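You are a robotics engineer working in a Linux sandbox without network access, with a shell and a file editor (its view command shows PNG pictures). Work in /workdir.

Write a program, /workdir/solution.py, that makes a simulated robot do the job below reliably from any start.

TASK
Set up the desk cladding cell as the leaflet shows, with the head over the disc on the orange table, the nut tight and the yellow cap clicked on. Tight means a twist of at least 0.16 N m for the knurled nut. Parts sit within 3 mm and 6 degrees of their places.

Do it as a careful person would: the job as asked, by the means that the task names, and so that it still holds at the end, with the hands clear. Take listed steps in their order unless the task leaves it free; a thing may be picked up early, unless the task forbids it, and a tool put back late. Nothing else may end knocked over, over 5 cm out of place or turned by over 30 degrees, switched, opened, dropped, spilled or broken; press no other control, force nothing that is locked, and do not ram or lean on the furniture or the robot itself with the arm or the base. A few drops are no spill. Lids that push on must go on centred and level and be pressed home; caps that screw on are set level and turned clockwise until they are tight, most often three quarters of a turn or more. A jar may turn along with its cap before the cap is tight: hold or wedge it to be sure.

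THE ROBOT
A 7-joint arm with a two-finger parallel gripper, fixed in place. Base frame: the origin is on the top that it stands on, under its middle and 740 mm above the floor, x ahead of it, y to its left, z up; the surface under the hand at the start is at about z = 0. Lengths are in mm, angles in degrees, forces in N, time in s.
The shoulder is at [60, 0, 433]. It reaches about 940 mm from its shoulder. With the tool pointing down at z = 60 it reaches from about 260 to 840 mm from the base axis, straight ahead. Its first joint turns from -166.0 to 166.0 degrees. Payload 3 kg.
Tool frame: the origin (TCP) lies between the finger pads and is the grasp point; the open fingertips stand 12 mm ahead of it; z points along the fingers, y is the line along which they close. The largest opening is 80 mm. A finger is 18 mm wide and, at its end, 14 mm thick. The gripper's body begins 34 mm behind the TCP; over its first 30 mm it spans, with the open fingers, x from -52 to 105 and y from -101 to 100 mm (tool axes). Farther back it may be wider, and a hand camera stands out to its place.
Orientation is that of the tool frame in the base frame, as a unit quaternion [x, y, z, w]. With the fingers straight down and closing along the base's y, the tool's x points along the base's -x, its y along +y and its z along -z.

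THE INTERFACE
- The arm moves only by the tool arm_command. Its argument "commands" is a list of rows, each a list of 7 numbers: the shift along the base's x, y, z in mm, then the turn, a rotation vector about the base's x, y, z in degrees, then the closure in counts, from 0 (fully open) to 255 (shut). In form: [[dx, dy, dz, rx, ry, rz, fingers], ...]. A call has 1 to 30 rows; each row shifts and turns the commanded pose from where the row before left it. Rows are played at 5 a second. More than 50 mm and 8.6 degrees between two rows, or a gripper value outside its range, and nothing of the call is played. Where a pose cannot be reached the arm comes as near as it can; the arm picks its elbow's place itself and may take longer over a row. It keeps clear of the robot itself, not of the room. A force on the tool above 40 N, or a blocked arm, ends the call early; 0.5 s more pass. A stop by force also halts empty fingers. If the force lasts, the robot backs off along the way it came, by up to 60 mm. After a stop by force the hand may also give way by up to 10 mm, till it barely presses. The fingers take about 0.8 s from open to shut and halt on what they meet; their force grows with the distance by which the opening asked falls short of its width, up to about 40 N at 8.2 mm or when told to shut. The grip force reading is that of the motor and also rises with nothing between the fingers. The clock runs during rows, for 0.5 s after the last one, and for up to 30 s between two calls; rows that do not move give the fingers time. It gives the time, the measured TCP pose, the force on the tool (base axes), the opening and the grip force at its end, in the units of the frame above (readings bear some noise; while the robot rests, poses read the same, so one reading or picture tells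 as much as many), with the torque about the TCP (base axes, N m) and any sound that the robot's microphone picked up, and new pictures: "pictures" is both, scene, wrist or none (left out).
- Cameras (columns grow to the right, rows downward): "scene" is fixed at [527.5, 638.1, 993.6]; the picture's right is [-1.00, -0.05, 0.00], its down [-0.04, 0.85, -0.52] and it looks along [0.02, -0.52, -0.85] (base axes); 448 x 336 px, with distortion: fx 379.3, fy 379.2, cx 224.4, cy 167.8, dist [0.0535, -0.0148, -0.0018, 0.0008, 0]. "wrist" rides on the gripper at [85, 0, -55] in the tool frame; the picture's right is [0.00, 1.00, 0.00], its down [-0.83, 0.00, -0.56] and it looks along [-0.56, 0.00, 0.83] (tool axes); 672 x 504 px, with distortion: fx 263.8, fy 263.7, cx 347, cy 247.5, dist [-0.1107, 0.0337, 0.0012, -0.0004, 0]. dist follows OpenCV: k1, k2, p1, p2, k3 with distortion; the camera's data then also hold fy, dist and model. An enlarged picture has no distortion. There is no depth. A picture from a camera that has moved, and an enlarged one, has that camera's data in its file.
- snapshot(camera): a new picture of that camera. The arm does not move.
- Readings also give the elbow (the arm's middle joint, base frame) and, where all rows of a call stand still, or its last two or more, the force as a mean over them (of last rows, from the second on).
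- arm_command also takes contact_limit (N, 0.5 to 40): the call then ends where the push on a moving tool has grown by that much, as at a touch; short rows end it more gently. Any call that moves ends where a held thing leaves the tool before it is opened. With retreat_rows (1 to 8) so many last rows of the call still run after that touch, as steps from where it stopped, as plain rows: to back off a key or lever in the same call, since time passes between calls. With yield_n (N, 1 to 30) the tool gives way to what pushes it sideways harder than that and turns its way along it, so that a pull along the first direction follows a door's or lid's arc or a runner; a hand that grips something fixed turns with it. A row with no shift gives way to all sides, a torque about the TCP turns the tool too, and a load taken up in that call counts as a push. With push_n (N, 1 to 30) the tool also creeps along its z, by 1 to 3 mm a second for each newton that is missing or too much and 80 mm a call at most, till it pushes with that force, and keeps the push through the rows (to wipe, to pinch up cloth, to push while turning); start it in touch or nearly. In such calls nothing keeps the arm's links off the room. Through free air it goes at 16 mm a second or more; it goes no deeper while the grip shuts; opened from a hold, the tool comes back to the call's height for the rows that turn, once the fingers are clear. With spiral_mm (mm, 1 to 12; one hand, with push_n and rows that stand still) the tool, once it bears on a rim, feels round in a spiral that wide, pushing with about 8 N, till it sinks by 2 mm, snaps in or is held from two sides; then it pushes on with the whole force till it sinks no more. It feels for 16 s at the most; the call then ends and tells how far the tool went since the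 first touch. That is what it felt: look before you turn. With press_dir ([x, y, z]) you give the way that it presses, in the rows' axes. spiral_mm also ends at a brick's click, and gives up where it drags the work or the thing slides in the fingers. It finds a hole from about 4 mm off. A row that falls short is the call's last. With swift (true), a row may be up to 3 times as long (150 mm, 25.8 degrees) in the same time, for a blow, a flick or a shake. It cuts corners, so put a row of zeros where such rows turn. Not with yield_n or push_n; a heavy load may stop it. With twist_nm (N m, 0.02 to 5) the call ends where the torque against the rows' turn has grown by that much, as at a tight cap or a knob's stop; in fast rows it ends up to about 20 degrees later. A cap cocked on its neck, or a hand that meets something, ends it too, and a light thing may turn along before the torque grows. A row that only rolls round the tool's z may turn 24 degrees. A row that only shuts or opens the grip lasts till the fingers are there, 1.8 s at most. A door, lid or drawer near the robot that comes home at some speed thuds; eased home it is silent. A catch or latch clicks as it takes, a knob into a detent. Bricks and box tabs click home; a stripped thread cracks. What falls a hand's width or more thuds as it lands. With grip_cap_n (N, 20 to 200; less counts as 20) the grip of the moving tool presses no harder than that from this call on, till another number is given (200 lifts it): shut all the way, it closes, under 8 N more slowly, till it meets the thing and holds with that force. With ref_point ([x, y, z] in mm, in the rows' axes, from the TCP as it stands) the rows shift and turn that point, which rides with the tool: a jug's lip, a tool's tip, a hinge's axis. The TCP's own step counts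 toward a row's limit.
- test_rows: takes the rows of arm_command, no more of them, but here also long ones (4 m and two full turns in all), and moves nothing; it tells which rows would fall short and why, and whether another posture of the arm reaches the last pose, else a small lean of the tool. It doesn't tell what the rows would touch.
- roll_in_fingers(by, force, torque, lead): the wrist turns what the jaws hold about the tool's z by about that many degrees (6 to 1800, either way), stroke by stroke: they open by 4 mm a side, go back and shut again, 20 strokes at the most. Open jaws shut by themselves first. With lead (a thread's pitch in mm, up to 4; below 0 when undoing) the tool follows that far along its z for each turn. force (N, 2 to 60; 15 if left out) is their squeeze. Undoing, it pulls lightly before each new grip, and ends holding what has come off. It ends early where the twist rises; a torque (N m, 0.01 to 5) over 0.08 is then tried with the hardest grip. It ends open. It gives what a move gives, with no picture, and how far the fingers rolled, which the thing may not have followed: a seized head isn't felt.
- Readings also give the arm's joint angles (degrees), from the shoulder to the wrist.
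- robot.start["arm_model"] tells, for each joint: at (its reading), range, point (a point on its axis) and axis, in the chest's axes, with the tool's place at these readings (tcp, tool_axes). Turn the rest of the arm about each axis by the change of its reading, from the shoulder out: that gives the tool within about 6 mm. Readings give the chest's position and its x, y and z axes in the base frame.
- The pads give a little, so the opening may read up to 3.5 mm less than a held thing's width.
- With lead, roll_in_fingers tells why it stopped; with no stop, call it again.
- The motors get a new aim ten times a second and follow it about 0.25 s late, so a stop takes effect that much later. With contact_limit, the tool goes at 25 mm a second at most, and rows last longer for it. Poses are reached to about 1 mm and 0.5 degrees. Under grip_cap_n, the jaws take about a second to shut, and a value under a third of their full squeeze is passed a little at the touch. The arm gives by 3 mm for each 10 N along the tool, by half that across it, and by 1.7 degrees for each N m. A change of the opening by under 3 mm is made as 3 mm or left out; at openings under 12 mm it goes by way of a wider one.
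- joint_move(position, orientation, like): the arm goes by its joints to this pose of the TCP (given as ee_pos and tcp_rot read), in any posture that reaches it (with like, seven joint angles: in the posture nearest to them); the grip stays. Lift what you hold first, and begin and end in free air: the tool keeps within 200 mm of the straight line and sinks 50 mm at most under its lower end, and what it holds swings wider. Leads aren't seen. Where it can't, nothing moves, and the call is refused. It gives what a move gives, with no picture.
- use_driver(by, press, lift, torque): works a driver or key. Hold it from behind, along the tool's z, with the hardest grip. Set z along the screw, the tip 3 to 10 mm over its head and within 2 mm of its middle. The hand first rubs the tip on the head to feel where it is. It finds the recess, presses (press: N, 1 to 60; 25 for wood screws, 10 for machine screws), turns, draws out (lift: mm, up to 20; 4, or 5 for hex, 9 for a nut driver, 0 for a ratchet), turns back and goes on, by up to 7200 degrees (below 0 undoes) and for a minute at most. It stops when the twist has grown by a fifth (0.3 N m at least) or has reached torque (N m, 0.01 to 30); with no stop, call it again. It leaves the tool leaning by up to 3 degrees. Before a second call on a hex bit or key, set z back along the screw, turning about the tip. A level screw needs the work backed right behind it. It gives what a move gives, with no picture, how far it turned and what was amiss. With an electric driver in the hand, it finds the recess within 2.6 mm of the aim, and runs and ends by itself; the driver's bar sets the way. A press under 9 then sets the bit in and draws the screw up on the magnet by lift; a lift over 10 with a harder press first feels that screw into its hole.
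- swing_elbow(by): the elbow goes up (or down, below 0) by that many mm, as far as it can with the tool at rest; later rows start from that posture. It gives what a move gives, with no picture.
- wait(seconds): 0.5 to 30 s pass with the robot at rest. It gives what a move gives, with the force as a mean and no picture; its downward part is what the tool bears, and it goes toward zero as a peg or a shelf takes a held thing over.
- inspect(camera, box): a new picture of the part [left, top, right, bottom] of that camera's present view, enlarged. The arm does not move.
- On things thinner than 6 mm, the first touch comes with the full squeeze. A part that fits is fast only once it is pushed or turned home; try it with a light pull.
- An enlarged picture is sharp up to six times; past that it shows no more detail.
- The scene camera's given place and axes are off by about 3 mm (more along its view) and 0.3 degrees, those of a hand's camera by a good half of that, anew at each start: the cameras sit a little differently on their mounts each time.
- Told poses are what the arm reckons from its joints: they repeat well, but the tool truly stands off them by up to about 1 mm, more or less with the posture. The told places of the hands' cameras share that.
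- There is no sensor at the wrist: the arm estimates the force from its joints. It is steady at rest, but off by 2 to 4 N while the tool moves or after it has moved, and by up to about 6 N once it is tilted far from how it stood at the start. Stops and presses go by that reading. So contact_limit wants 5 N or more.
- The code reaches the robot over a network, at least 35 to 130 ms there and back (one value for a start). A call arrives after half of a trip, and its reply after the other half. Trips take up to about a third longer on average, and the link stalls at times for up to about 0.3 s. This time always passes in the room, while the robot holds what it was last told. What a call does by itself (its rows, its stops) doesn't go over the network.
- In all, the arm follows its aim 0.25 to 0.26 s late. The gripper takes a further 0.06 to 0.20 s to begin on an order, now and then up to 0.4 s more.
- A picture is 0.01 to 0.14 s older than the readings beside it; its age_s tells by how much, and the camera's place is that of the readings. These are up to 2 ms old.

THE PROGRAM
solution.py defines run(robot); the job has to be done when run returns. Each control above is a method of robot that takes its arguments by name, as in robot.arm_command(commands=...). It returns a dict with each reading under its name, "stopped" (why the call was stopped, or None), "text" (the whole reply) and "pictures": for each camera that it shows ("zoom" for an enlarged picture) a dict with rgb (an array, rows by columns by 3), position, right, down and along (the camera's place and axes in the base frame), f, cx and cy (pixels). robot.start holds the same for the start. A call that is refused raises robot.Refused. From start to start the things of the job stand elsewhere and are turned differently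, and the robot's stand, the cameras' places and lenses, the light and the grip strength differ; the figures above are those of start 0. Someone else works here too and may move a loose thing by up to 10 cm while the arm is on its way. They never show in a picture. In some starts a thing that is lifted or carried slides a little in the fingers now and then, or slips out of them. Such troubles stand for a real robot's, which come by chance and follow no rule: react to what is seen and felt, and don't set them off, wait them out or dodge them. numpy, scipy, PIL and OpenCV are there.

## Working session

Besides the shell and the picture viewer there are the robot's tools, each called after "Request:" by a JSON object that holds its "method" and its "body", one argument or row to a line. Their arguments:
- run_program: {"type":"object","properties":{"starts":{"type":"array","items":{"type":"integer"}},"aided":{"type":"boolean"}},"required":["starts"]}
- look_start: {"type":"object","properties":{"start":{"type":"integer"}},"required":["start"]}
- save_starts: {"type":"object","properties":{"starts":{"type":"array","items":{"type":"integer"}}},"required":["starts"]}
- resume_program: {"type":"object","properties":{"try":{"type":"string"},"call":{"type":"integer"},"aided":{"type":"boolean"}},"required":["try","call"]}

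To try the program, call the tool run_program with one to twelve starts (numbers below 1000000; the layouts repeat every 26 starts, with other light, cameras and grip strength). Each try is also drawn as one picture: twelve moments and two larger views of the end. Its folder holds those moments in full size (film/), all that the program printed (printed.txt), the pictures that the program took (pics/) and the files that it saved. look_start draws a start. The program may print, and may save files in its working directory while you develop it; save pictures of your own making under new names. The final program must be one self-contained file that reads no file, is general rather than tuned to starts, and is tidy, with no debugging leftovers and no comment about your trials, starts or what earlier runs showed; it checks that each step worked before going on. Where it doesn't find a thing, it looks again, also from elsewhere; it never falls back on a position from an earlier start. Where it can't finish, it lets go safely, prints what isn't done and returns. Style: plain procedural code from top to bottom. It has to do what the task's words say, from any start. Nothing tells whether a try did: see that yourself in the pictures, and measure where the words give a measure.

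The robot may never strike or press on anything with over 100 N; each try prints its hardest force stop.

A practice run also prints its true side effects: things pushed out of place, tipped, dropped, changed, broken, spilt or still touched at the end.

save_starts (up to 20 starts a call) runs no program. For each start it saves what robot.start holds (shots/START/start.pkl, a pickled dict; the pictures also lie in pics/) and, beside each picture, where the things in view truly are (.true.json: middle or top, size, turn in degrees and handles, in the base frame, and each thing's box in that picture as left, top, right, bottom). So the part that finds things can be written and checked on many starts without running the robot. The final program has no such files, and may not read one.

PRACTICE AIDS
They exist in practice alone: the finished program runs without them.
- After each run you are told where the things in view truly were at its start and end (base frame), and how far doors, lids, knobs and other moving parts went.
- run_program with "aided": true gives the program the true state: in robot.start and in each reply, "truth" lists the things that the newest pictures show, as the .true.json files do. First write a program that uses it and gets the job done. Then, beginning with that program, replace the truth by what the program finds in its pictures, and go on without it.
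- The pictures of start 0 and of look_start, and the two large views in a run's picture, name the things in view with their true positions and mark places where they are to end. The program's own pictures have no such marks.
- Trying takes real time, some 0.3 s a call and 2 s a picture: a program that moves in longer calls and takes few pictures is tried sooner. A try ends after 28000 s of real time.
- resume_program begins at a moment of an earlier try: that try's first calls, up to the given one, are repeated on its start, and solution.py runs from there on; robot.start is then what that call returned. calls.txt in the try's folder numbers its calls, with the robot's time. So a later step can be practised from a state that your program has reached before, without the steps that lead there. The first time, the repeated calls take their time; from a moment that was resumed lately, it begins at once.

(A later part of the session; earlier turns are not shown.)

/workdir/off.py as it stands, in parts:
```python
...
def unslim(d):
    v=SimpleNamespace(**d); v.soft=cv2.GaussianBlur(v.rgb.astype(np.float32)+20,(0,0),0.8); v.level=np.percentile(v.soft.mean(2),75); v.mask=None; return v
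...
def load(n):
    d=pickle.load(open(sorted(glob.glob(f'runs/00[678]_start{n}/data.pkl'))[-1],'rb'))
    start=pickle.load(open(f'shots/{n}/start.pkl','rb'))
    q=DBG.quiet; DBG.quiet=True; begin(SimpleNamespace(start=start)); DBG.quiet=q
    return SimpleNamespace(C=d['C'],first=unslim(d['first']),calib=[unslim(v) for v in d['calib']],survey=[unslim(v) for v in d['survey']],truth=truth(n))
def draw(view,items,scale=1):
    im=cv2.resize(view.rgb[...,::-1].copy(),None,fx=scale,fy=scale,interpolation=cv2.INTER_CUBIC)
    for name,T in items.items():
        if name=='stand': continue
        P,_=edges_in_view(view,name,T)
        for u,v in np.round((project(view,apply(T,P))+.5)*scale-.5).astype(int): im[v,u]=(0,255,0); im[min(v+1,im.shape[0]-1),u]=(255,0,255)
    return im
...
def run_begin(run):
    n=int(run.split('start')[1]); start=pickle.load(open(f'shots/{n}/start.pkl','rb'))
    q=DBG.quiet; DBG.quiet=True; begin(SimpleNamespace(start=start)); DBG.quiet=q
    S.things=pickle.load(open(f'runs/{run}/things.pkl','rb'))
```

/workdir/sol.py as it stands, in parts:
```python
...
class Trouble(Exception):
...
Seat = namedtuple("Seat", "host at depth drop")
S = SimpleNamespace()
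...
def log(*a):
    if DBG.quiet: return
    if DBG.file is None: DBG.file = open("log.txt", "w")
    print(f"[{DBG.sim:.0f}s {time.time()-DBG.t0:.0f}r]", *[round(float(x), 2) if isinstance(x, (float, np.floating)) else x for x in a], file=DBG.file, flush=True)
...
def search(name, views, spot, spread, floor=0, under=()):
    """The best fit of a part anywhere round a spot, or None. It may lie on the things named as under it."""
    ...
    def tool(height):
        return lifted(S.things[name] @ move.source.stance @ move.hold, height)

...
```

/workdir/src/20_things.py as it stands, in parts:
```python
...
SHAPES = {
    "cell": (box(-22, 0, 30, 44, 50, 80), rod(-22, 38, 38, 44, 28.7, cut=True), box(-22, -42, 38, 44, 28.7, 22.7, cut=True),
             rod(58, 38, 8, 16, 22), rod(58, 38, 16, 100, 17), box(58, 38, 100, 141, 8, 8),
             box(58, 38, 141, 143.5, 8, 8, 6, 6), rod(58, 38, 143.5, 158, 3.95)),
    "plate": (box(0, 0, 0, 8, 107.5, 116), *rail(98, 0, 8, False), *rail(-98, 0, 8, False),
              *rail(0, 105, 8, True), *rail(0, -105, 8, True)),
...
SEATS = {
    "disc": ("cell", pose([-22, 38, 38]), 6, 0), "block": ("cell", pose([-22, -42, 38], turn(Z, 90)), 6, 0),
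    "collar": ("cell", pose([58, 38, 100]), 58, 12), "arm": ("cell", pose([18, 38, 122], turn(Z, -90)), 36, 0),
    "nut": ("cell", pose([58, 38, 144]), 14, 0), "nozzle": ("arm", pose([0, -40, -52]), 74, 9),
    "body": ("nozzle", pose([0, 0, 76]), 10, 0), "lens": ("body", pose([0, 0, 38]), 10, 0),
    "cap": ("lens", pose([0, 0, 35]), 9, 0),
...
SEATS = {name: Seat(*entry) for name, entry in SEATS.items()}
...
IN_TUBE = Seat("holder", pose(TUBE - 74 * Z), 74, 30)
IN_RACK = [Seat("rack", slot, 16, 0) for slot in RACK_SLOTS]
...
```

```bash
cd /workdir; python3 lg.py 012_start5 -v 590:645 | grep -v 'view\|cand\|truth' | head -30; cat > vw.py <<'EOF'
from off import *
# usage: vw.py run out scale n1 n2 ... : draws the model over saved views
def load_view(run,k):
    d=pickle.load(open(f'runs/{run}/view{k:03d}.pkl','rb')); v=d['view']; v['rgb']=cv2.imdecode(v['rgb'],1); v=unslim(v)
    S.things=d['things']; S.held=d['held']; S.in_hand=d['in_hand']; S.opening=d['opening']; S.mount_error=d['mount_error']; S.seated={k:Seat(*s) for k,s in d['seated'].items()}
    S.seated={k:next((o for o in list(SEATS.values())+IN_RACK+[IN_TUBE] if o.host==s.host and np.allclose(o.at,s.at)),s) for k,s in S.seated.items()}
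    S.tool=getattr(v,'tool',None)
    if S.held: v.in_front[S.held]=SHAPES[S.held],v.tool@S.in_hand; S.things[S.held]=v.tool@S.in_hand
    return v
if __name__=='__main__':
    run=sys.argv[1]; run_begin(run); ims=[]
    for k in sys.argv[2:]:
        v=load_view(run,int(k)); ims.append(draw(v,S.things if '+' not in k else {}))
    ims+=[ims[0]*0]*(len(ims)%2)
    cv2.imwrite('tmp/m.png',np.vstack([np.hstack(ims[i:i+2]) for i in range(0,len(ims),2)])); print(ims[0].shape)
EOF
python3 vw.py 012_start5 72 73
```

```text
== 012_start5
599 . [287.9 288.1 293.4] F [2.2 1.1 -1.7] op 15.3 0.1 q [51 -17 1 160 0 38 -53]
599 travel 0 0 to [385.27 21.75 200.48] q [4. -3. -0. 163. 1. 30. 3.]
601 . [385.0 21.0 200.0] F [0.6 1.6 -0.1] op 15.3 0.0 q [7 -3 -3 163 2 30 2]
601 part panel 1 share 0.53 0.56 moved [-0.41 0.69 -0.14] [-0. 0.09 0.14]
604 . [385.2 22.4 160.4] F [1.0 0.1 1.2] op 15.3 0.1 q [7 6 -3 162 3 22 1]
604 part panel 1 share 0.66 0.8 moved [0.25 0.14 -0.45] [-0.11 0.32 -0.03]
606 . [385.3 22.5 129.5] F [0.8 0.5 0.1] op 15.3 0.1 q [4 13 0 160 2 17 2]
607 . [385.3 22.5 129.6] F [0.9 0.5 0.1] op 3.6 39.9 q [4 13 0 160 2 17 2]
607 grip panel 1 4 3.6 [0.9 0.5 0.1]
608 . [385.1 22.8 165.2] F [0.3 0.4 -2.9] op 3.6 40.2 q [4 5 0 162 2 24 2]
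608 travel 1 6 to [370.89 354.79 198.63] q [44. 15. 3. 138. 12. 35. 37.]
610 . [385.0 22.8 210.0] F [1.5 0.6 -2.1] op 3.6 40.1 q [4 -5 0 163 1 32 3]
611 . [440.7 178.9 318.0] F [0.5 -0.7 -1.7] op 3.6 40.1 q [22 -8 2 144 5 52 22]
612 . [370.5 355.1 469.1] F [1.3 -0.8 -1.5] op 3.6 39.9 q [42 -11 4 124 8 74 43]
613 . [370.3 354.8 423.7] F [0.8 0.6 -0.4] op 3.6 40.6 q [42 -9 4 128 8 67 42]
614 . [371.1 354.3 378.4] F [1.2 0.2 -1.7] op 3.6 40.0 q [42 -6 5 132 9 61 42]
615 . [371.3 354.5 333.5] F [0.0 0.2 -1.7] op 3.6 40.1 q [41 -2 5 135 9 54 41]
616 . [370.8 355.0 288.7] F [0.8 0.7 -1.4] op 3.6 40.0 q [41 3 6 137 10 47 40]
617 . [371.5 354.8 243.6] F [0.5 0.5 -0.6] op 3.6 40.2 q [41 8 6 138 10 41 40]
618 . [371.5 354.8 198.8] F [0.4 0.9 -1.8] op 3.6 40.1 q [41 15 6 138 10 34 39]
618 held panel 1 share 0.62 1 moved [-0.37 -0.01 0.18] [-0.02 -0.02 0.04]
618 host plate share 0.65 moved [0.23 0.56 0.01] [0.02 -0.01 0.14]
621 . [370.8 355.6 161.0] F [0.2 -0.4 0.4] op 3.6 40.1 q [43 20 4 137 12 30 37]
621 held panel 1 share 0.66 1 moved [-0.11 -0.08 -0.21] [-0.08 0.28 -0.08]
621 host plate share 0.62 moved [-0.44 -0.12 -0.27] [-0.06 0.09 0.01]
622 . [370.0 355.1 156.9] F [0.3 0.0 0.3] op 3.6 40.0 q [43 21 4 137 12 29 37]
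623 . [370.3 355.3 153.9] F [-0.5 0.6 -0.1] op 3.6 40.1 q [43 22 4 137 12 29 37]
624 . [370.5 355.5 151.5] F [0.1 0.5 -0.3] op 3.6 40.0 q [43 22 4 137 12 28 37]
624 steer [-0.34 -0.41 -0.41] [0.22 -0.18 0.]
(506, 672, 3)
```

View /workdir/tmp/m.png

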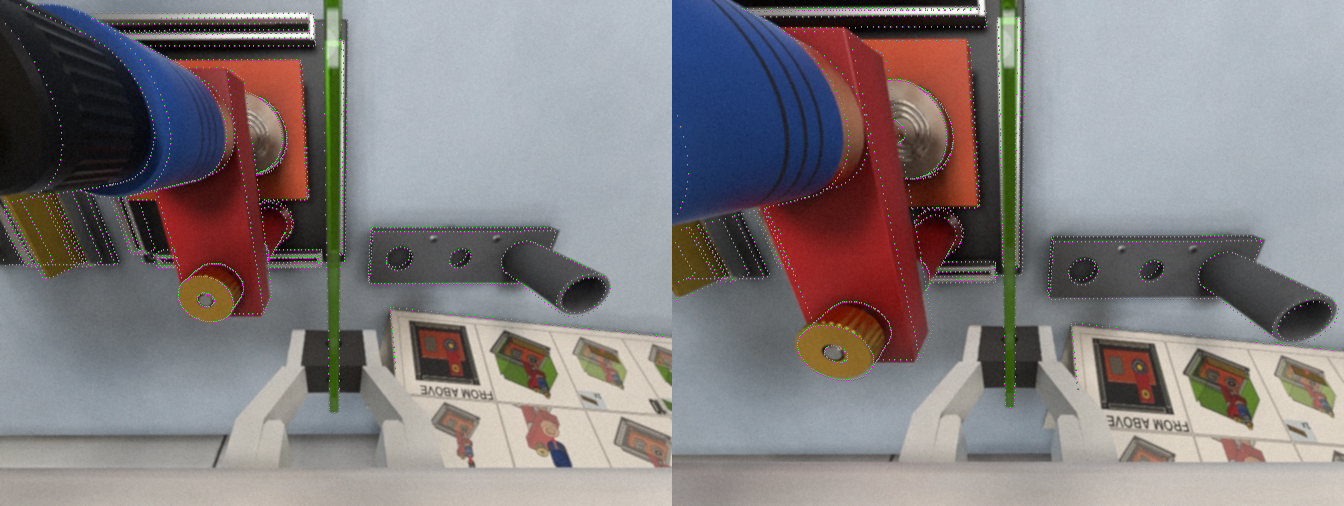

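```bash
cd /workdir; ls runs/012_start5/pics | tail -4; ls runs/012_start5/film; python3 lg.py 012_start5 'held|short|part|at seat|TROUBLE|plan' 696:840 | head -30; python3 lg.py 012_start0 'plan (panel|guard)|held (panel|guard)|short|seated' 510:800 | cut -c1-150
```

```text
429_zoom.json
429_zoom.png
431_zoom.json
431_zoom.png
00_0s.png
01_25s.png
02_69s.png
03_93s.png
04_122s.png
05_157s.png
06_205s.png
07_261s.png
08_379s.png
09_519s.png
10_681s.png
11_835s.png
== 012_start5
696 held panel 1 share 0.7 1 moved [-0.03 -0.05 0.1] [-0.05 0.53 -0.06]
701 short [0.37 0.33 9.34] [-0.5 1.5 0.7]
718 short [2.92 1.79 9.45] [-2.4 -0.1 5.9]
718 TROUBLE the panel 1 does not go in
720 plan panel 1 to plate final cost 10.7 0.0 7.74 grip [57.13 0.17 122.82] leans [9 9] askew [0 0] drop 0.0
731 held panel 1 share 0.6 1 moved [-0.12 0.03 0.46] [0.03 0.39 0.03]
734 held panel 1 share 0.75 1 moved [-0.05 -0.02 0.02] [-0.02 0.4 -0.02]
739 short [-0.89 0.71 9.4] [1.3 0.2 2.2]
756 short [1.61 0.05 8.] [3. 0.4 5.9]
756 TROUBLE the panel 1 does not go in
758 plan panel 1 to rack stopover cost 11.1 0.0 0.53 grip [56.19 0.17 124.1] leans [8 8] askew [0 0] drop 0.0
779 held panel 1 share 0.72 1 moved [-0.08 0.07 0.43] [0.06 0.22 0.09]
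782 held panel 1 share 0.78 1 moved [0.01 -0.02 0.01] [-0.02 0.35 -0.02]
787 short [-1. 0.08 8.73] [0.4 0.9 -0.5]
795 . [384.0 23.7 128.6] the tool went since the first touch: [3.2 -0.5 -11.8] stopped in row 5: it sank and bears again or is held from two sides
795 short [-6.58 0.56 1.24] [0.2 0.1 0.4]
798 part panel 1 share 0.22 0.24 moved [-0.1 -0.26 0.01] [-0.03 0.05 -0.89]
798 TROUBLE the panel 1 is not where it was
801 at seat panel 1 rack [np.float64(0.46) np.float64(0.48) np.float64(0.49) np.float64(0.48)]
== 012_start0
539 held panel 1 share 0.66 1 moved [-0.19 -0.02 -0.21] [-0.02 -0.12 0.09]
541 held panel 1 share 0.62 1 moved [-0.05 -0.03 -0.03] [-0.03 -0.08 -0.08]
547 short [0.63 0.15 -0.32] [0.2 -0.6 3.2]
551 seated panel 1 0.67 0.37
551 plan panel 2 to plate final cost 1.7 0.95 0.36 grip [-10. 0. 107.] leans [10 10] askew [0 0] drop 0.0
585 held panel 2 share 0.62 1 moved [0.17 -0.11 -0.31] [-0.05 -0.02 0.06]
587 held panel 2 share 0.58 1 moved [0.67 -0.03 0.36] [0.09 0.88 -0.11]
594 short [1.02 -0.03 1.79] [0.2 0.4 0.6]
596 seated panel 2 1.22 0.71
596 plan guard to rack final cost 0.91 0.36 0.55 grip [0. 0. 34.] leans [10 10] askew [0 0] drop 0.0
620 held guard share 0.77 1 moved [0.15 -0.11 -0.18] [-0.05 0.69 0.01]
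623 held guard share 0.77 1 moved [0.08 -0.03 -0.] [-0.02 0.4 0.01]
629 short [0.12 0.15 -1.09] [0.5 0.5 -2.5]
632 seated guard 0.23 0.32
632 plan panel 3 to plate final cost 1.43 0.77 0.66 grip [0. 0. 107.] leans [20 20] askew [0 0] drop 0.0
660 held panel 3 share 0.71 1 moved [-0.02 -0.06 0.39] [-0.05 -0.39 -0.03]
662 held panel 3 share 0.67 1 moved [-0.08 -0.03 0.3] [-0.04 -0.22 0.01]
669 short [0.16 0.16 -0.15] [0.6 0.9 -1.5]
672 seated panel 3 0.16 0.16
672 plan guard to plate final cost 2.78 0.46 0.56 grip [30. 0. 48.] leans [0 0] askew [0 0] drop 0.0
709 held guard share 0.61 1 moved [-0.13 -0.07 -0.33] [-0.03 0.09 0.18]
712 held guard share 0.7 1 moved [-0.15 -0.09 0.28] [-0.04 -0.24 -0.19]
718 short [0.12 0.48 3.] [0.9 0.1 0.1]
721 seated guard 2.6 0.35
```

```bash
cd /workdir; cat > st.py <<'EOF'
import sys,re,glob,numpy as np
# summary of in-hand moves and catches
for f in sorted(glob.glob(f'/workdir/runs/{sys.argv[1]}*/log.txt')):
    out=[]; n=0; sh={}
    for l in open(f):
        m=re.search(r'^\[(\d+)s.*held (.*) share (\S+) (\d+) moved \[(.*?)\] \[(.*?)\]',l)
        if m:
            d=np.array(m[5].split(),float); r=np.array(m[6].split(),float); n+=1; name=m[2]
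            if np.abs(d).max()>1.0 or np.abs(r).max()>1.2 or float(m[3])<0.52: out.append(f'{m[1]} {name} s{m[3]} n{m[4]} d({d[0]:.1f},{d[2]:.1f}) r{r[1]:.1f}')
        m=re.search(r'^\[(\d+)s.*\] short \[(.*?)\]',l)
        if m and float(m[2].split()[2])>3.2: out.append(f'{m[1]} CAUGHT {name} {m[2].split()[2]}')
    print(f.split('/')[-2],n,'; '.join(out)[:900])
EOF
python3 st.py 012
```

```text
012_start0 28 100 CAUGHT block 6.25; 132 collar s0.61 n1 d(0.2,-0.3) r1.8; 139 CAUGHT collar 33.01; 428 body s0.65 n1 d(0.2,-0.3) r1.3
012_start1 42 128 CAUGHT collar 33.51; 421 body s0.57 n1 d(0.1,-0.5) r2.0; 452 lens s0.6 n15 d(1.6,-0.0) r-8.5; 467 CAUGHT lens 4.24; 549 CAUGHT cap 6.77; 619 CAUGHT cap 7.14; 759 CAUGHT cap 7.69; 790 cap s0.79 n1 d(-1.6,0.9) r0.9; 826 CAUGHT cap 7.45; 862 CAUGHT cap 7.97
012_start19 18 66 disc s0.69 n1 d(-0.1,0.6) r-1.5; 128 collar s0.64 n1 d(-0.7,-0.8) r1.7
012_start3 42 492 lens s0.72 n1 d(1.0,-0.2) r2.0; 683 cap s0.84 n1 d(-1.1,0.3) r0.0; 750 cap s0.83 n1 d(-1.4,0.7) r0.3; 756 CAUGHT cap 8.27
012_start4 10 64 disc s0.75 n1 d(-1.2,0.6) r0.7; 101 CAUGHT block 4.65; 129 collar s0.64 n15 d(-0.4,3.2) r-0.6
012_start5 33 136 nozzle s0.59 n1 d(-1.9,2.5) r-5.3; 192 CAUGHT block 5.9; 222 collar s0.62 n1 d(-0.9,-0.7) r1.6; 275 CAUGHT arm 18.71; 311 CAUGHT nut 6.48; 521 body s0.6 n1 d(0.3,-0.6) r1.3; 574 cap s0.81 n1 d(-1.1,1.9) r-0.8; 625 CAUGHT panel 1 12.83; 642 CAUGHT panel 1 11.09; 664 CAUGHT panel 1 12.26; 681 CAUGHT panel 1 10.45; 701 CAUGHT panel 1 9.34; 718 CAUGHT panel 1 9.45; 739 CAUGHT panel 1 9.4; 756 CAUGHT panel 1 8.; 787 CAUGHT panel 1 8.73
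012_start7 2 
012_start8 14 101 CAUGHT block 5.3; 136 CAUGHT collar 32.65
```

```bash
cd /workdir && ls && wc -l src/*.py
```

```text
build.py
build.sh
cellpar.pkl
cellpar2.pkl
dimfit.py
e1.py
e2.py
e3.py
e4.py
ed.py
fake.py
fit2.py
fitcell.py
flt.py
geo.py
kin.py
lg.py
mkthings.py
mont.py
off.py
pics
runs
shots
sol.py
solution.py
src
st.py
start0
t1.py
t10.py
t11.py
t12.py
t13.py
t2.py
t3.py
t4.py
t5.py
t6.py
t7.py
t8.py
t9.py
tmp
tri.py
vw.py
xlib.py
   30 src/05_debug.py
  202 src/10_geometry.py
  112 src/20_things.py
  259 src/30_arm.py
   98 src/40_pictures.py
  224 src/50_fitting.py
  167 src/60_planning.py
  206 src/70_handling.py
  187 src/80_job.py
 1485 total
```

```bash
cd /workdir && cat src/10_geometry.py src/20_things.py
```

```text
"""Sets up the desk cladding cell in the leaflet's order.

Every thing is a solid made of boxes and rods. Its edges are fitted to the hand camera's pictures,
grasps and paths are checked against a height map of the desk, and each part is measured once more
in the hand, over its place, and after it is let go. Lengths are in mm; poses are 4 x 4 matrices.
"""
from collections import namedtuple
from contextlib import suppress
from functools import lru_cache
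from itertools import islice, product
from types import SimpleNamespace

import cv2
import numpy as np
from scipy.fft import fft2, ifft2
from scipy.linalg import block_diag
from scipy.ndimage import gaussian_filter
from scipy.spatial.transform import Rotation


class Trouble(Exception):
    """A step did not go as it should."""


Seat = namedtuple("Seat", "host at depth drop")
S = SimpleNamespace()
X, Y, Z = np.eye(3)


# ---------------------------------------------------------------- poses and solids

def turn(axis, degrees):
    return Rotation.from_rotvec(np.radians(degrees) * np.asarray(axis, float)).as_matrix()


def pose(position=(0, 0, 0), rotation=None):
    T = np.eye(4)
    T[:3, 3] = position
    if rotation is not None:
        T[:3, :3] = rotation
    return T


def nudge(step):
    """The pose of a small step: a shift, then a rotation vector in degrees."""
    return pose(step[:3], turn(step[3:], 1))


def about(centre, step):
    return pose(centre) @ nudge(step) @ pose(-centre)


def lifted(T, height):
    return pose(Z * height) @ T


def apply(T, points):
    return np.asarray(points, float) @ T[:3, :3].T + T[:3, 3]


def unapply(T, points):
    return (np.asarray(points, float) - T[:3, 3]) @ T[:3, :3]


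def unit(v):
    return v / (np.linalg.norm(v, axis=-1, keepdims=True) + 1e-9)


def angle(u, v):
    return np.degrees(np.arccos(np.clip(unit(u) @ unit(v), -1, 1)))


def rotation_between(A, B):
    """The rotation vector, in degrees and base axes, that turns pose A into pose B."""
    return Rotation.from_matrix(B[:3, :3] @ A[:3, :3].T).as_rotvec(degrees=True)


def swing(u, v):
    """The least rotation that takes direction u to direction v."""
    axis = np.cross(u, v)
    if np.linalg.norm(axis) < 1e-6:
        axis = np.cross(u, X if abs(u[0]) < 0.9 else Y)
    return turn(unit(axis), angle(u, v))


def box(x, y, z0, z1, a, b, a1=None, b1=None, cut=False):
    """An upright box with half sizes a, b at its foot and a1, b1 at its top; a cut one is a hole."""
    return False, x, y, z0, z1, a, b, a1 or a, b1 or b, cut


def rod(x, y, z0, z1, r, r1=None, cut=False):
    return True, x, y, z0, z1, r, r, r1 or r, r1 or r, cut


def distance(shape, points):
    """Signed distance of points from a solid, below zero inside."""
    x, y, z = np.moveaxis(np.asarray(points, np.float32), -1, 0)
    solid = np.full(x.shape, 1e4, np.float32)
    hollow = solid.copy()
    for is_rod, cx, cy, z0, z1, a, b, a1, b1, cut in shape:
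        dz = np.maximum(z0 - z, z - z1)
        if (a, b) != (a1, b1):
            share = np.clip((z - z0) / (z1 - z0), 0, 1)
            a, b = a + (a1 - a) * share, b + (b1 - b) * share
        if is_rod:
            side = np.hypot(x - cx, y - cy) - a
            outside = np.maximum(side, 0) ** 2
        else:
            dx, dy = np.abs(x - cx) - a, np.abs(y - cy) - b
            side, outside = np.maximum(dx, dy), np.maximum(dx, 0) ** 2 + np.maximum(dy, 0) ** 2
        d = np.sqrt(outside + np.maximum(dz, 0) ** 2) + np.minimum(np.maximum(side, dz), 0)
        if cut:
            hollow = np.minimum(hollow, d)
        else:
            solid = np.minimum(solid, d)
    return np.maximum(solid, -hollow)


@lru_cache(None)
def skin(shape, step):
    """Points about a step apart on the faces of a solid, its holes taken as filled."""
    def spread(lo, hi):
        return np.linspace(lo, hi, int(np.ceil((hi - lo) / step)) + 1)

    points = []
    for is_rod, x, y, z0, z1, a0, b0, a1, b1, cut in shape:
        for z in [] if cut else spread(z0, z1):
            a, b = np.interp(z, (z0, z1), (a0, a1)), np.interp(z, (z0, z1), (b0, b1))
            if is_rod:
                rings = [(r, spread(0, 2 * np.pi * r) / r) for r in (spread(0.1, a) if z in (z0, z1) else [a])]
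                u, v = np.concatenate([[r * np.cos(phi), r * np.sin(phi)] for r, phi in rings], 1)
            else:
                u, v = np.meshgrid(spread(-a, a), spread(-b, b))
                keep = (np.abs(u) == a) | (np.abs(v) == b) | (z in (z0, z1))
                u, v = u[keep], v[keep]
            points.append(np.stack([x + u, y + v, np.full(len(u), z)], 1))
    return np.concatenate(points)


@lru_cache(None)
def middle(shape):
    points = skin(shape, 6)
    return (points.min(0) + points.max(0)) / 2


@lru_cache(None)
def radius(shape):
    return np.linalg.norm(skin(shape, 6) - middle(shape), axis=1).max()


def hidden(shape, points, eye):
    """Which points the solid hides from the eye, all in the solid's own frame."""
    length = np.linalg.norm(eye - points, axis=1)
    ray = unit(eye - points)
    along = np.full(len(points), 0.5)
    hit = np.zeros(len(points), bool)
    live = np.arange(len(points))
    for _ in range(70):
        if not len(live):
            break
        d = distance(shape, points[live] + ray[live] * along[live, None])
        hit[live[d < -0.2]] = True
        along[live] += np.maximum(d, np.minimum(0.5 + 0.1 * along[live], 2))
        live = live[(d >= -0.2) & (along[live] < length[live])]
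    return hit


def edges(shape, eye, step):
    """Points on the edges and outlines of a solid that the eye sees, and the edges' directions."""
    points, directions = [], []

    def add_line(p, q):
        p, q = np.array(p, float), np.array(q, float)
        n = int(np.clip(np.linalg.norm(q - p) / step, 1, 50))
        points.append(p + (np.arange(n)[:, None] + 0.5) / n * (q - p))
        directions.append(np.tile(unit(q - p), (n, 1)))

    for is_rod, x, y, z0, z1, a0, b0, a1, b1, cut in shape:
        for z, a, b in (z0, a0, b0), (z1, a1, b1):
            if is_rod:
                phi = np.linspace(0, 2 * np.pi, int(np.clip(2 * np.pi * a / step, 10, 120)), endpoint=False)
                points.append(np.stack([x + a * np.cos(phi), y + a * np.sin(phi), np.full(len(phi), z)], 1))
                directions.append(np.stack([-np.sin(phi), np.cos(phi), np.zeros(len(phi))], 1))
            else:
                for s in -1, 1:
                    add_line([x - a, y + s * b, z], [x + a, y + s * b, z])
                    add_line([x + s * a, y - b, z], [x + s * a, y + b, z])
        if is_rod:
            ratio = (a0 + (a1 - a0) * (eye[2] - z0) / (z1 - z0)) / (np.hypot(eye[0] - x, eye[1] - y) + 1e-6)
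            sides = [] if cut or abs(ratio) > 0.98 else [-np.arccos(ratio), np.arccos(ratio)]
            phi = np.arctan2(eye[1] - y, eye[0] - x) + np.array(sides)
            corners = zip(np.cos(phi), np.sin(phi))
        else:
            corners = (-1, -1), (-1, 1), (1, -1), (1, 1)
        for u, v in corners:
            add_line([x + u * a0, y + v * b0, z0], [x + u * a1, y + v * b1, z1])
    points, directions = np.concatenate(points), np.concatenate(directions)
    keep = np.abs(distance(shape, points)) < 0.15
    keep[keep] = ~hidden(shape, points[keep], eye)
    return points[keep], directions[keep]


# ---------------------------------------------------------------- the kit and the robot's hand
# The cell's frame: origin under the middle of its plate, x toward the post's side, y toward the disc's.

def rail(x, y, foot, along_x):
    def piece(z0, z1, length, width, mouth, cut):
        sizes = (length, width, length, mouth) if along_x else (width, length, mouth, length)
        return box(x, y, foot + z0, foot + z1, *sizes, cut=cut)

    return piece(0, 16, 89.6, 7.4, 7.4, False), piece(0, 12, 86.4, 2.8, 2.8, True), piece(12, 16, 86.4, 2.8, 4.4, True)


RACK_SLOTS = [pose([15, -172 - 56 * i, 6]) for i in range(4)]
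TUBE = np.array([100, 312.5, 90.5])
SHAPES = {
    "cell": (box(-22, 0, 30, 44, 50, 80), rod(-22, 38, 38, 44, 28.7, cut=True), box(-22, -42, 38, 44, 28.7, 22.7, cut=True),
             rod(58, 38, 8, 16, 22), rod(58, 38, 16, 100, 17), box(58, 38, 100, 141, 8, 8),
             box(58, 38, 141, 143.5, 8, 8, 6, 6), rod(58, 38, 143.5, 158, 3.95)),
    "plate": (box(0, 0, 0, 8, 107.5, 116), *rail(98, 0, 8, False), *rail(-98, 0, 8, False),
              *rail(0, 105, 8, True), *rail(0, -105, 8, True)),
    "rack": (box(15, -255.5, 0, 6, 95, 104.3), *(p for T in RACK_SLOTS for p in rail(*T[:3, 3], True))),
    "holder": (box(100, 243, 0, 14, 32, 98), rod(*TUBE[:2], 14, TUBE[2], 21), rod(*TUBE[:2], 14, TUBE[2], 17.2, cut=True),
               rod(100, 176.5, 4, 14, 14.6, cut=True), rod(100, 244.5, 4, 14, 11.6, cut=True)),
    "leaflet": (box(0, 0, 0, 297, 1, 210),),
    "stand": (box(-22, 45, 60, 100, 180, 172), rod(60, 0, 100, 500, 72), box(-20, 0, 100, 250, 80, 95),
              rod(-160, 170, 100, 1000, 45)),
    "disc": (rod(0, 0, 0, 18, 27.8),),
    "block": (box(0, 0, 0, 24, 22, 28), box(0, 12, 20, 24, 13.5, 8, cut=True), box(0, -12, 20, 24, 13.5, 8, cut=True)),
    "collar": (rod(0, 0, 0, 22, 17), rod(0, 0, 0, 22, 12, cut=True)),
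    "arm": (box(0, 0, 0, 22, 22, 62), box(0, 40, 0, 22, 8.35, 8.35, cut=True), rod(0, -40, 0, 22, 16.5, cut=True)),
    "nut": (rod(0, 0, 0, 15, 13.85), rod(0, 0, 0, 15, 4.3, cut=True)),
    "nozzle": (rod(0, 0, 0, 52, 4.2, 16), rod(0, 0, 52, 74, 16), rod(0, 0, 74, 86, 20.9), rod(0, 0, 56, 86, 11.9, cut=True)),
    "body": (rod(0, 0, 0, 10, 11), rod(0, 0, 10, 48, 21.9), rod(0, 0, 37, 48, 14.45, cut=True), rod(0, 0, 0, 37, 6.9, cut=True)),
    "lens": (rod(0, 0, 0, 10, 14), rod(0, 0, 10, 35, 18), rod(0, 0, 35, 44, 5.1)),
    "cap": (rod(0, 0, 0, 14.5, 9.5), rod(0, 0, 14.5, 16, 9.5, 8), rod(0, 0, 0, 11, 5.3, cut=True)),
    "guard": (box(0, 0, 0, 52, 85, 2),),
}
PANELS = ["panel 1", "panel 2", "panel 3"]
SHAPES.update({name: (box(0, 0, 0, 125, 85, 2),) for name in PANELS})
SHEETS = PANELS + ["guard"]
FIXED = ["cell", "plate", "rack", "holder"]
ROUND = ["disc", "collar", "nut", "nozzle", "body", "lens", "cap"]
LOOSE = ["disc", "block", "collar", "arm", "nut", "nozzle", "body", "lens", "cap"]

# The ways a part can rest on the desk, as rotation vectors; upright comes first.
UPRIGHT, ON_SIDE, ON_END, ON_HEAD = (0, 0, 0), (0, 90, 0), (90, 0, 0), (0, 180, 0)
ON_CONE, TIP_UP = (0, 77.3, 0), (0, 102, 0)
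RESTS = {"disc": [UPRIGHT], "block": [UPRIGHT, ON_HEAD, ON_SIDE, ON_END], "collar": [UPRIGHT, ON_SIDE],
         "arm": [UPRIGHT, ON_SIDE], "nut": [UPRIGHT, ON_SIDE], "nozzle": [UPRIGHT, ON_CONE, ON_HEAD],
         "body": [UPRIGHT, ON_SIDE, ON_HEAD], "lens": [UPRIGHT, ON_SIDE, ON_HEAD], "cap": [UPRIGHT, ON_SIDE, ON_HEAD]}
LEANING = {"nozzle": [ON_SIDE, TIP_UP]}

# What a part may lie on: a height, and the things that make it.
FLOORS = [(0, ()), (8, ("plate",)), (44, ("cell", "plate")), (14, ("holder",)), (22, ("rack", "plate")), (100, ("stand",))]

# Bounds of redness, blueness and brightness against the picture's own, in logarithms.
ANY = -9, 9
COLOURS = {"disc": ((-0.05, 0.25), (-0.25, 0.05), ANY), "block": ((-0.13, 0.15), (-0.2, 0.1), (-1.1, 9)),
           "collar": ((-0.15, 0.08), (-0.08, 0.14), (-0.85, 9)), "arm": ((0.2, 9), (-0.15, 0.25), ANY),
           "nut": ((-0.05, 0.3), (-0.9, -0.1), ANY), "nozzle": ((0.07, 0.5), (-0.5, 0), ANY),
           "body": ((-9, -0.08), (0.17, 9), ANY), "lens": ((-0.18, 0.15), (-0.1, 0.22), (-9, -0.45)),
           "cap": ((-0.05, 0.28), (-9, -0.3), ANY)}

# Where the pads' middle may hold a part: x, y, z, the turn of the jaws from the part's y, their width, and a cost.
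# A rough grip serves only to set the part aside.
ROUGH = 5
GRIPS = {
    "disc": [(0, 0, 17, 0, 55.6, 0), (0, 0, 20.5, 0, 55.6, 0.5)],
    "block": [(0, 0, z, spin, width, cost) for z, cost in ((18, 0), (21.5, 0.3), (12, 1)) for spin, width in ((90, 44), (0, 56))],
    "collar": [(0, 0, 19, 0, 34, 0), (0, 0, 14, 0, 34, 0), (0, 0, 22, 0, 34, 0.8)],
    "arm": [(0, y, z, spin, 44, abs(y - 10) / 25 + (z - 13) / 8) for y in (10, 28, -10, 46, -30) for z in (13, 16, 22)
            for spin in (90, 270)] + [(0, -57.9, 13, spin, 8.2, ROUGH) for spin in (0, 180)],
    "nut": [(0, 0, 11.5, 0, 27.7, 0), (0, 0, 15, 0, 27.7, 0.5), (0, 0, 7.5, 0, 27.7, 0.5)],
    "nozzle": [(0, 0, 85, 0, 41.8, 0), (0, 0, 80, 0, 41.8, 0), (0, 0, 88, 0, 41.8, 0.6),
               (0, 0, 60, 0, 32, 0), (0, 0, 14, 0, 18.8, ROUGH)],
    "body": [(0, 0, 36, 0, 43.8, 0), (0, 0, 28, 0, 43.8, 0.2), (0, 0, 44, 0, 43.8, 0.5)],
    "lens": [(0, 0, 27, 0, 36, 0), (0, 0, 23, 0, 36, 0.3), (0, 0, 33, 0, 36, 0.8)],
    "cap": [(0, 0, 11.5, 0, 19, 0), (0, 0, 15, 0, 19, 0.8), (0, 0, 7.5, 0, 19, 0.8)],
}
GRIPS.update({name: [(x, 0, SHAPES[name][0][4] - depth, 0, 4, abs(x) / 25 + (18 - depth) / 25)
                     for x in range(-70, 71, 10) for depth in (18, 9, 4)] for name in SHEETS})

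# Seats: the thing that takes a part, the part's pose on it, how far it goes in, and from how high it may be let go.
SEATS = {
    "disc": ("cell", pose([-22, 38, 38]), 6, 0), "block": ("cell", pose([-22, -42, 38], turn(Z, 90)), 6, 0),
    "collar": ("cell", pose([58, 38, 100]), 58, 12), "arm": ("cell", pose([18, 38, 122], turn(Z, -90)), 36, 0),
    "nut": ("cell", pose([58, 38, 144]), 14, 0), "nozzle": ("arm", pose([0, -40, -52]), 74, 9),
    "body": ("nozzle", pose([0, 0, 76]), 10, 0), "lens": ("body", pose([0, 0, 38]), 10, 0),
    "cap": ("lens", pose([0, 0, 35]), 9, 0),
    "panel 1": ("plate", pose([0, 105, 8]), 16, 0), "panel 2": ("plate", pose([98, 0, 8], turn(Z, 90)), 16, 0),
    "panel 3": ("plate", pose([0, -105, 8]), 16, 0), "guard": ("plate", pose([-98, 0, 8], turn(Z, 90)), 16, 12.5),
}
SEATS = {name: Seat(*entry) for name, entry in SEATS.items()}
LAST_BIT = {"nut": 7, "cap": 3}
IN_TUBE = Seat("holder", pose(TUBE - 74 * Z), 74, 30)
IN_RACK = [Seat("rack", slot, 16, 0) for slot in RACK_SLOTS]

WOBBLY_NOZZLE = (rod(0, 0, 0, 92, 28),)

PALM = (box(0, 0, -105, -34, 31, 101, 20, 101),)
HAND = PALM + (box(-41, 0, -83, -44, 11, 17), box(90, 0, -82, -46, 17, 13), box(52, 0, -98, -68, 24, 5),
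               rod(0, 0, -165, -105, 45), box(0, -60, -147, -105, 36, 27))
PAD, JAW_ROOM = 3, 11
REGRASP = 4
DOWN = np.diag([-1.0, 1.0, -1.0])


def fingers(opening):
    pieces = (-6, 12, 0, 14.3, 9), (-15, -6, 9, 19, 10), (-24, -15, 14, 24.5, 10.5), (-34, -24, 12, 24.5, 11)
    return tuple(box(0, side * (round(opening) + inner + outer) / 2, z0, z1, width, (outer - inner) / 2)
                 for side in (-1, 1) for z0, z1, inner, outer, width in pieces)
```

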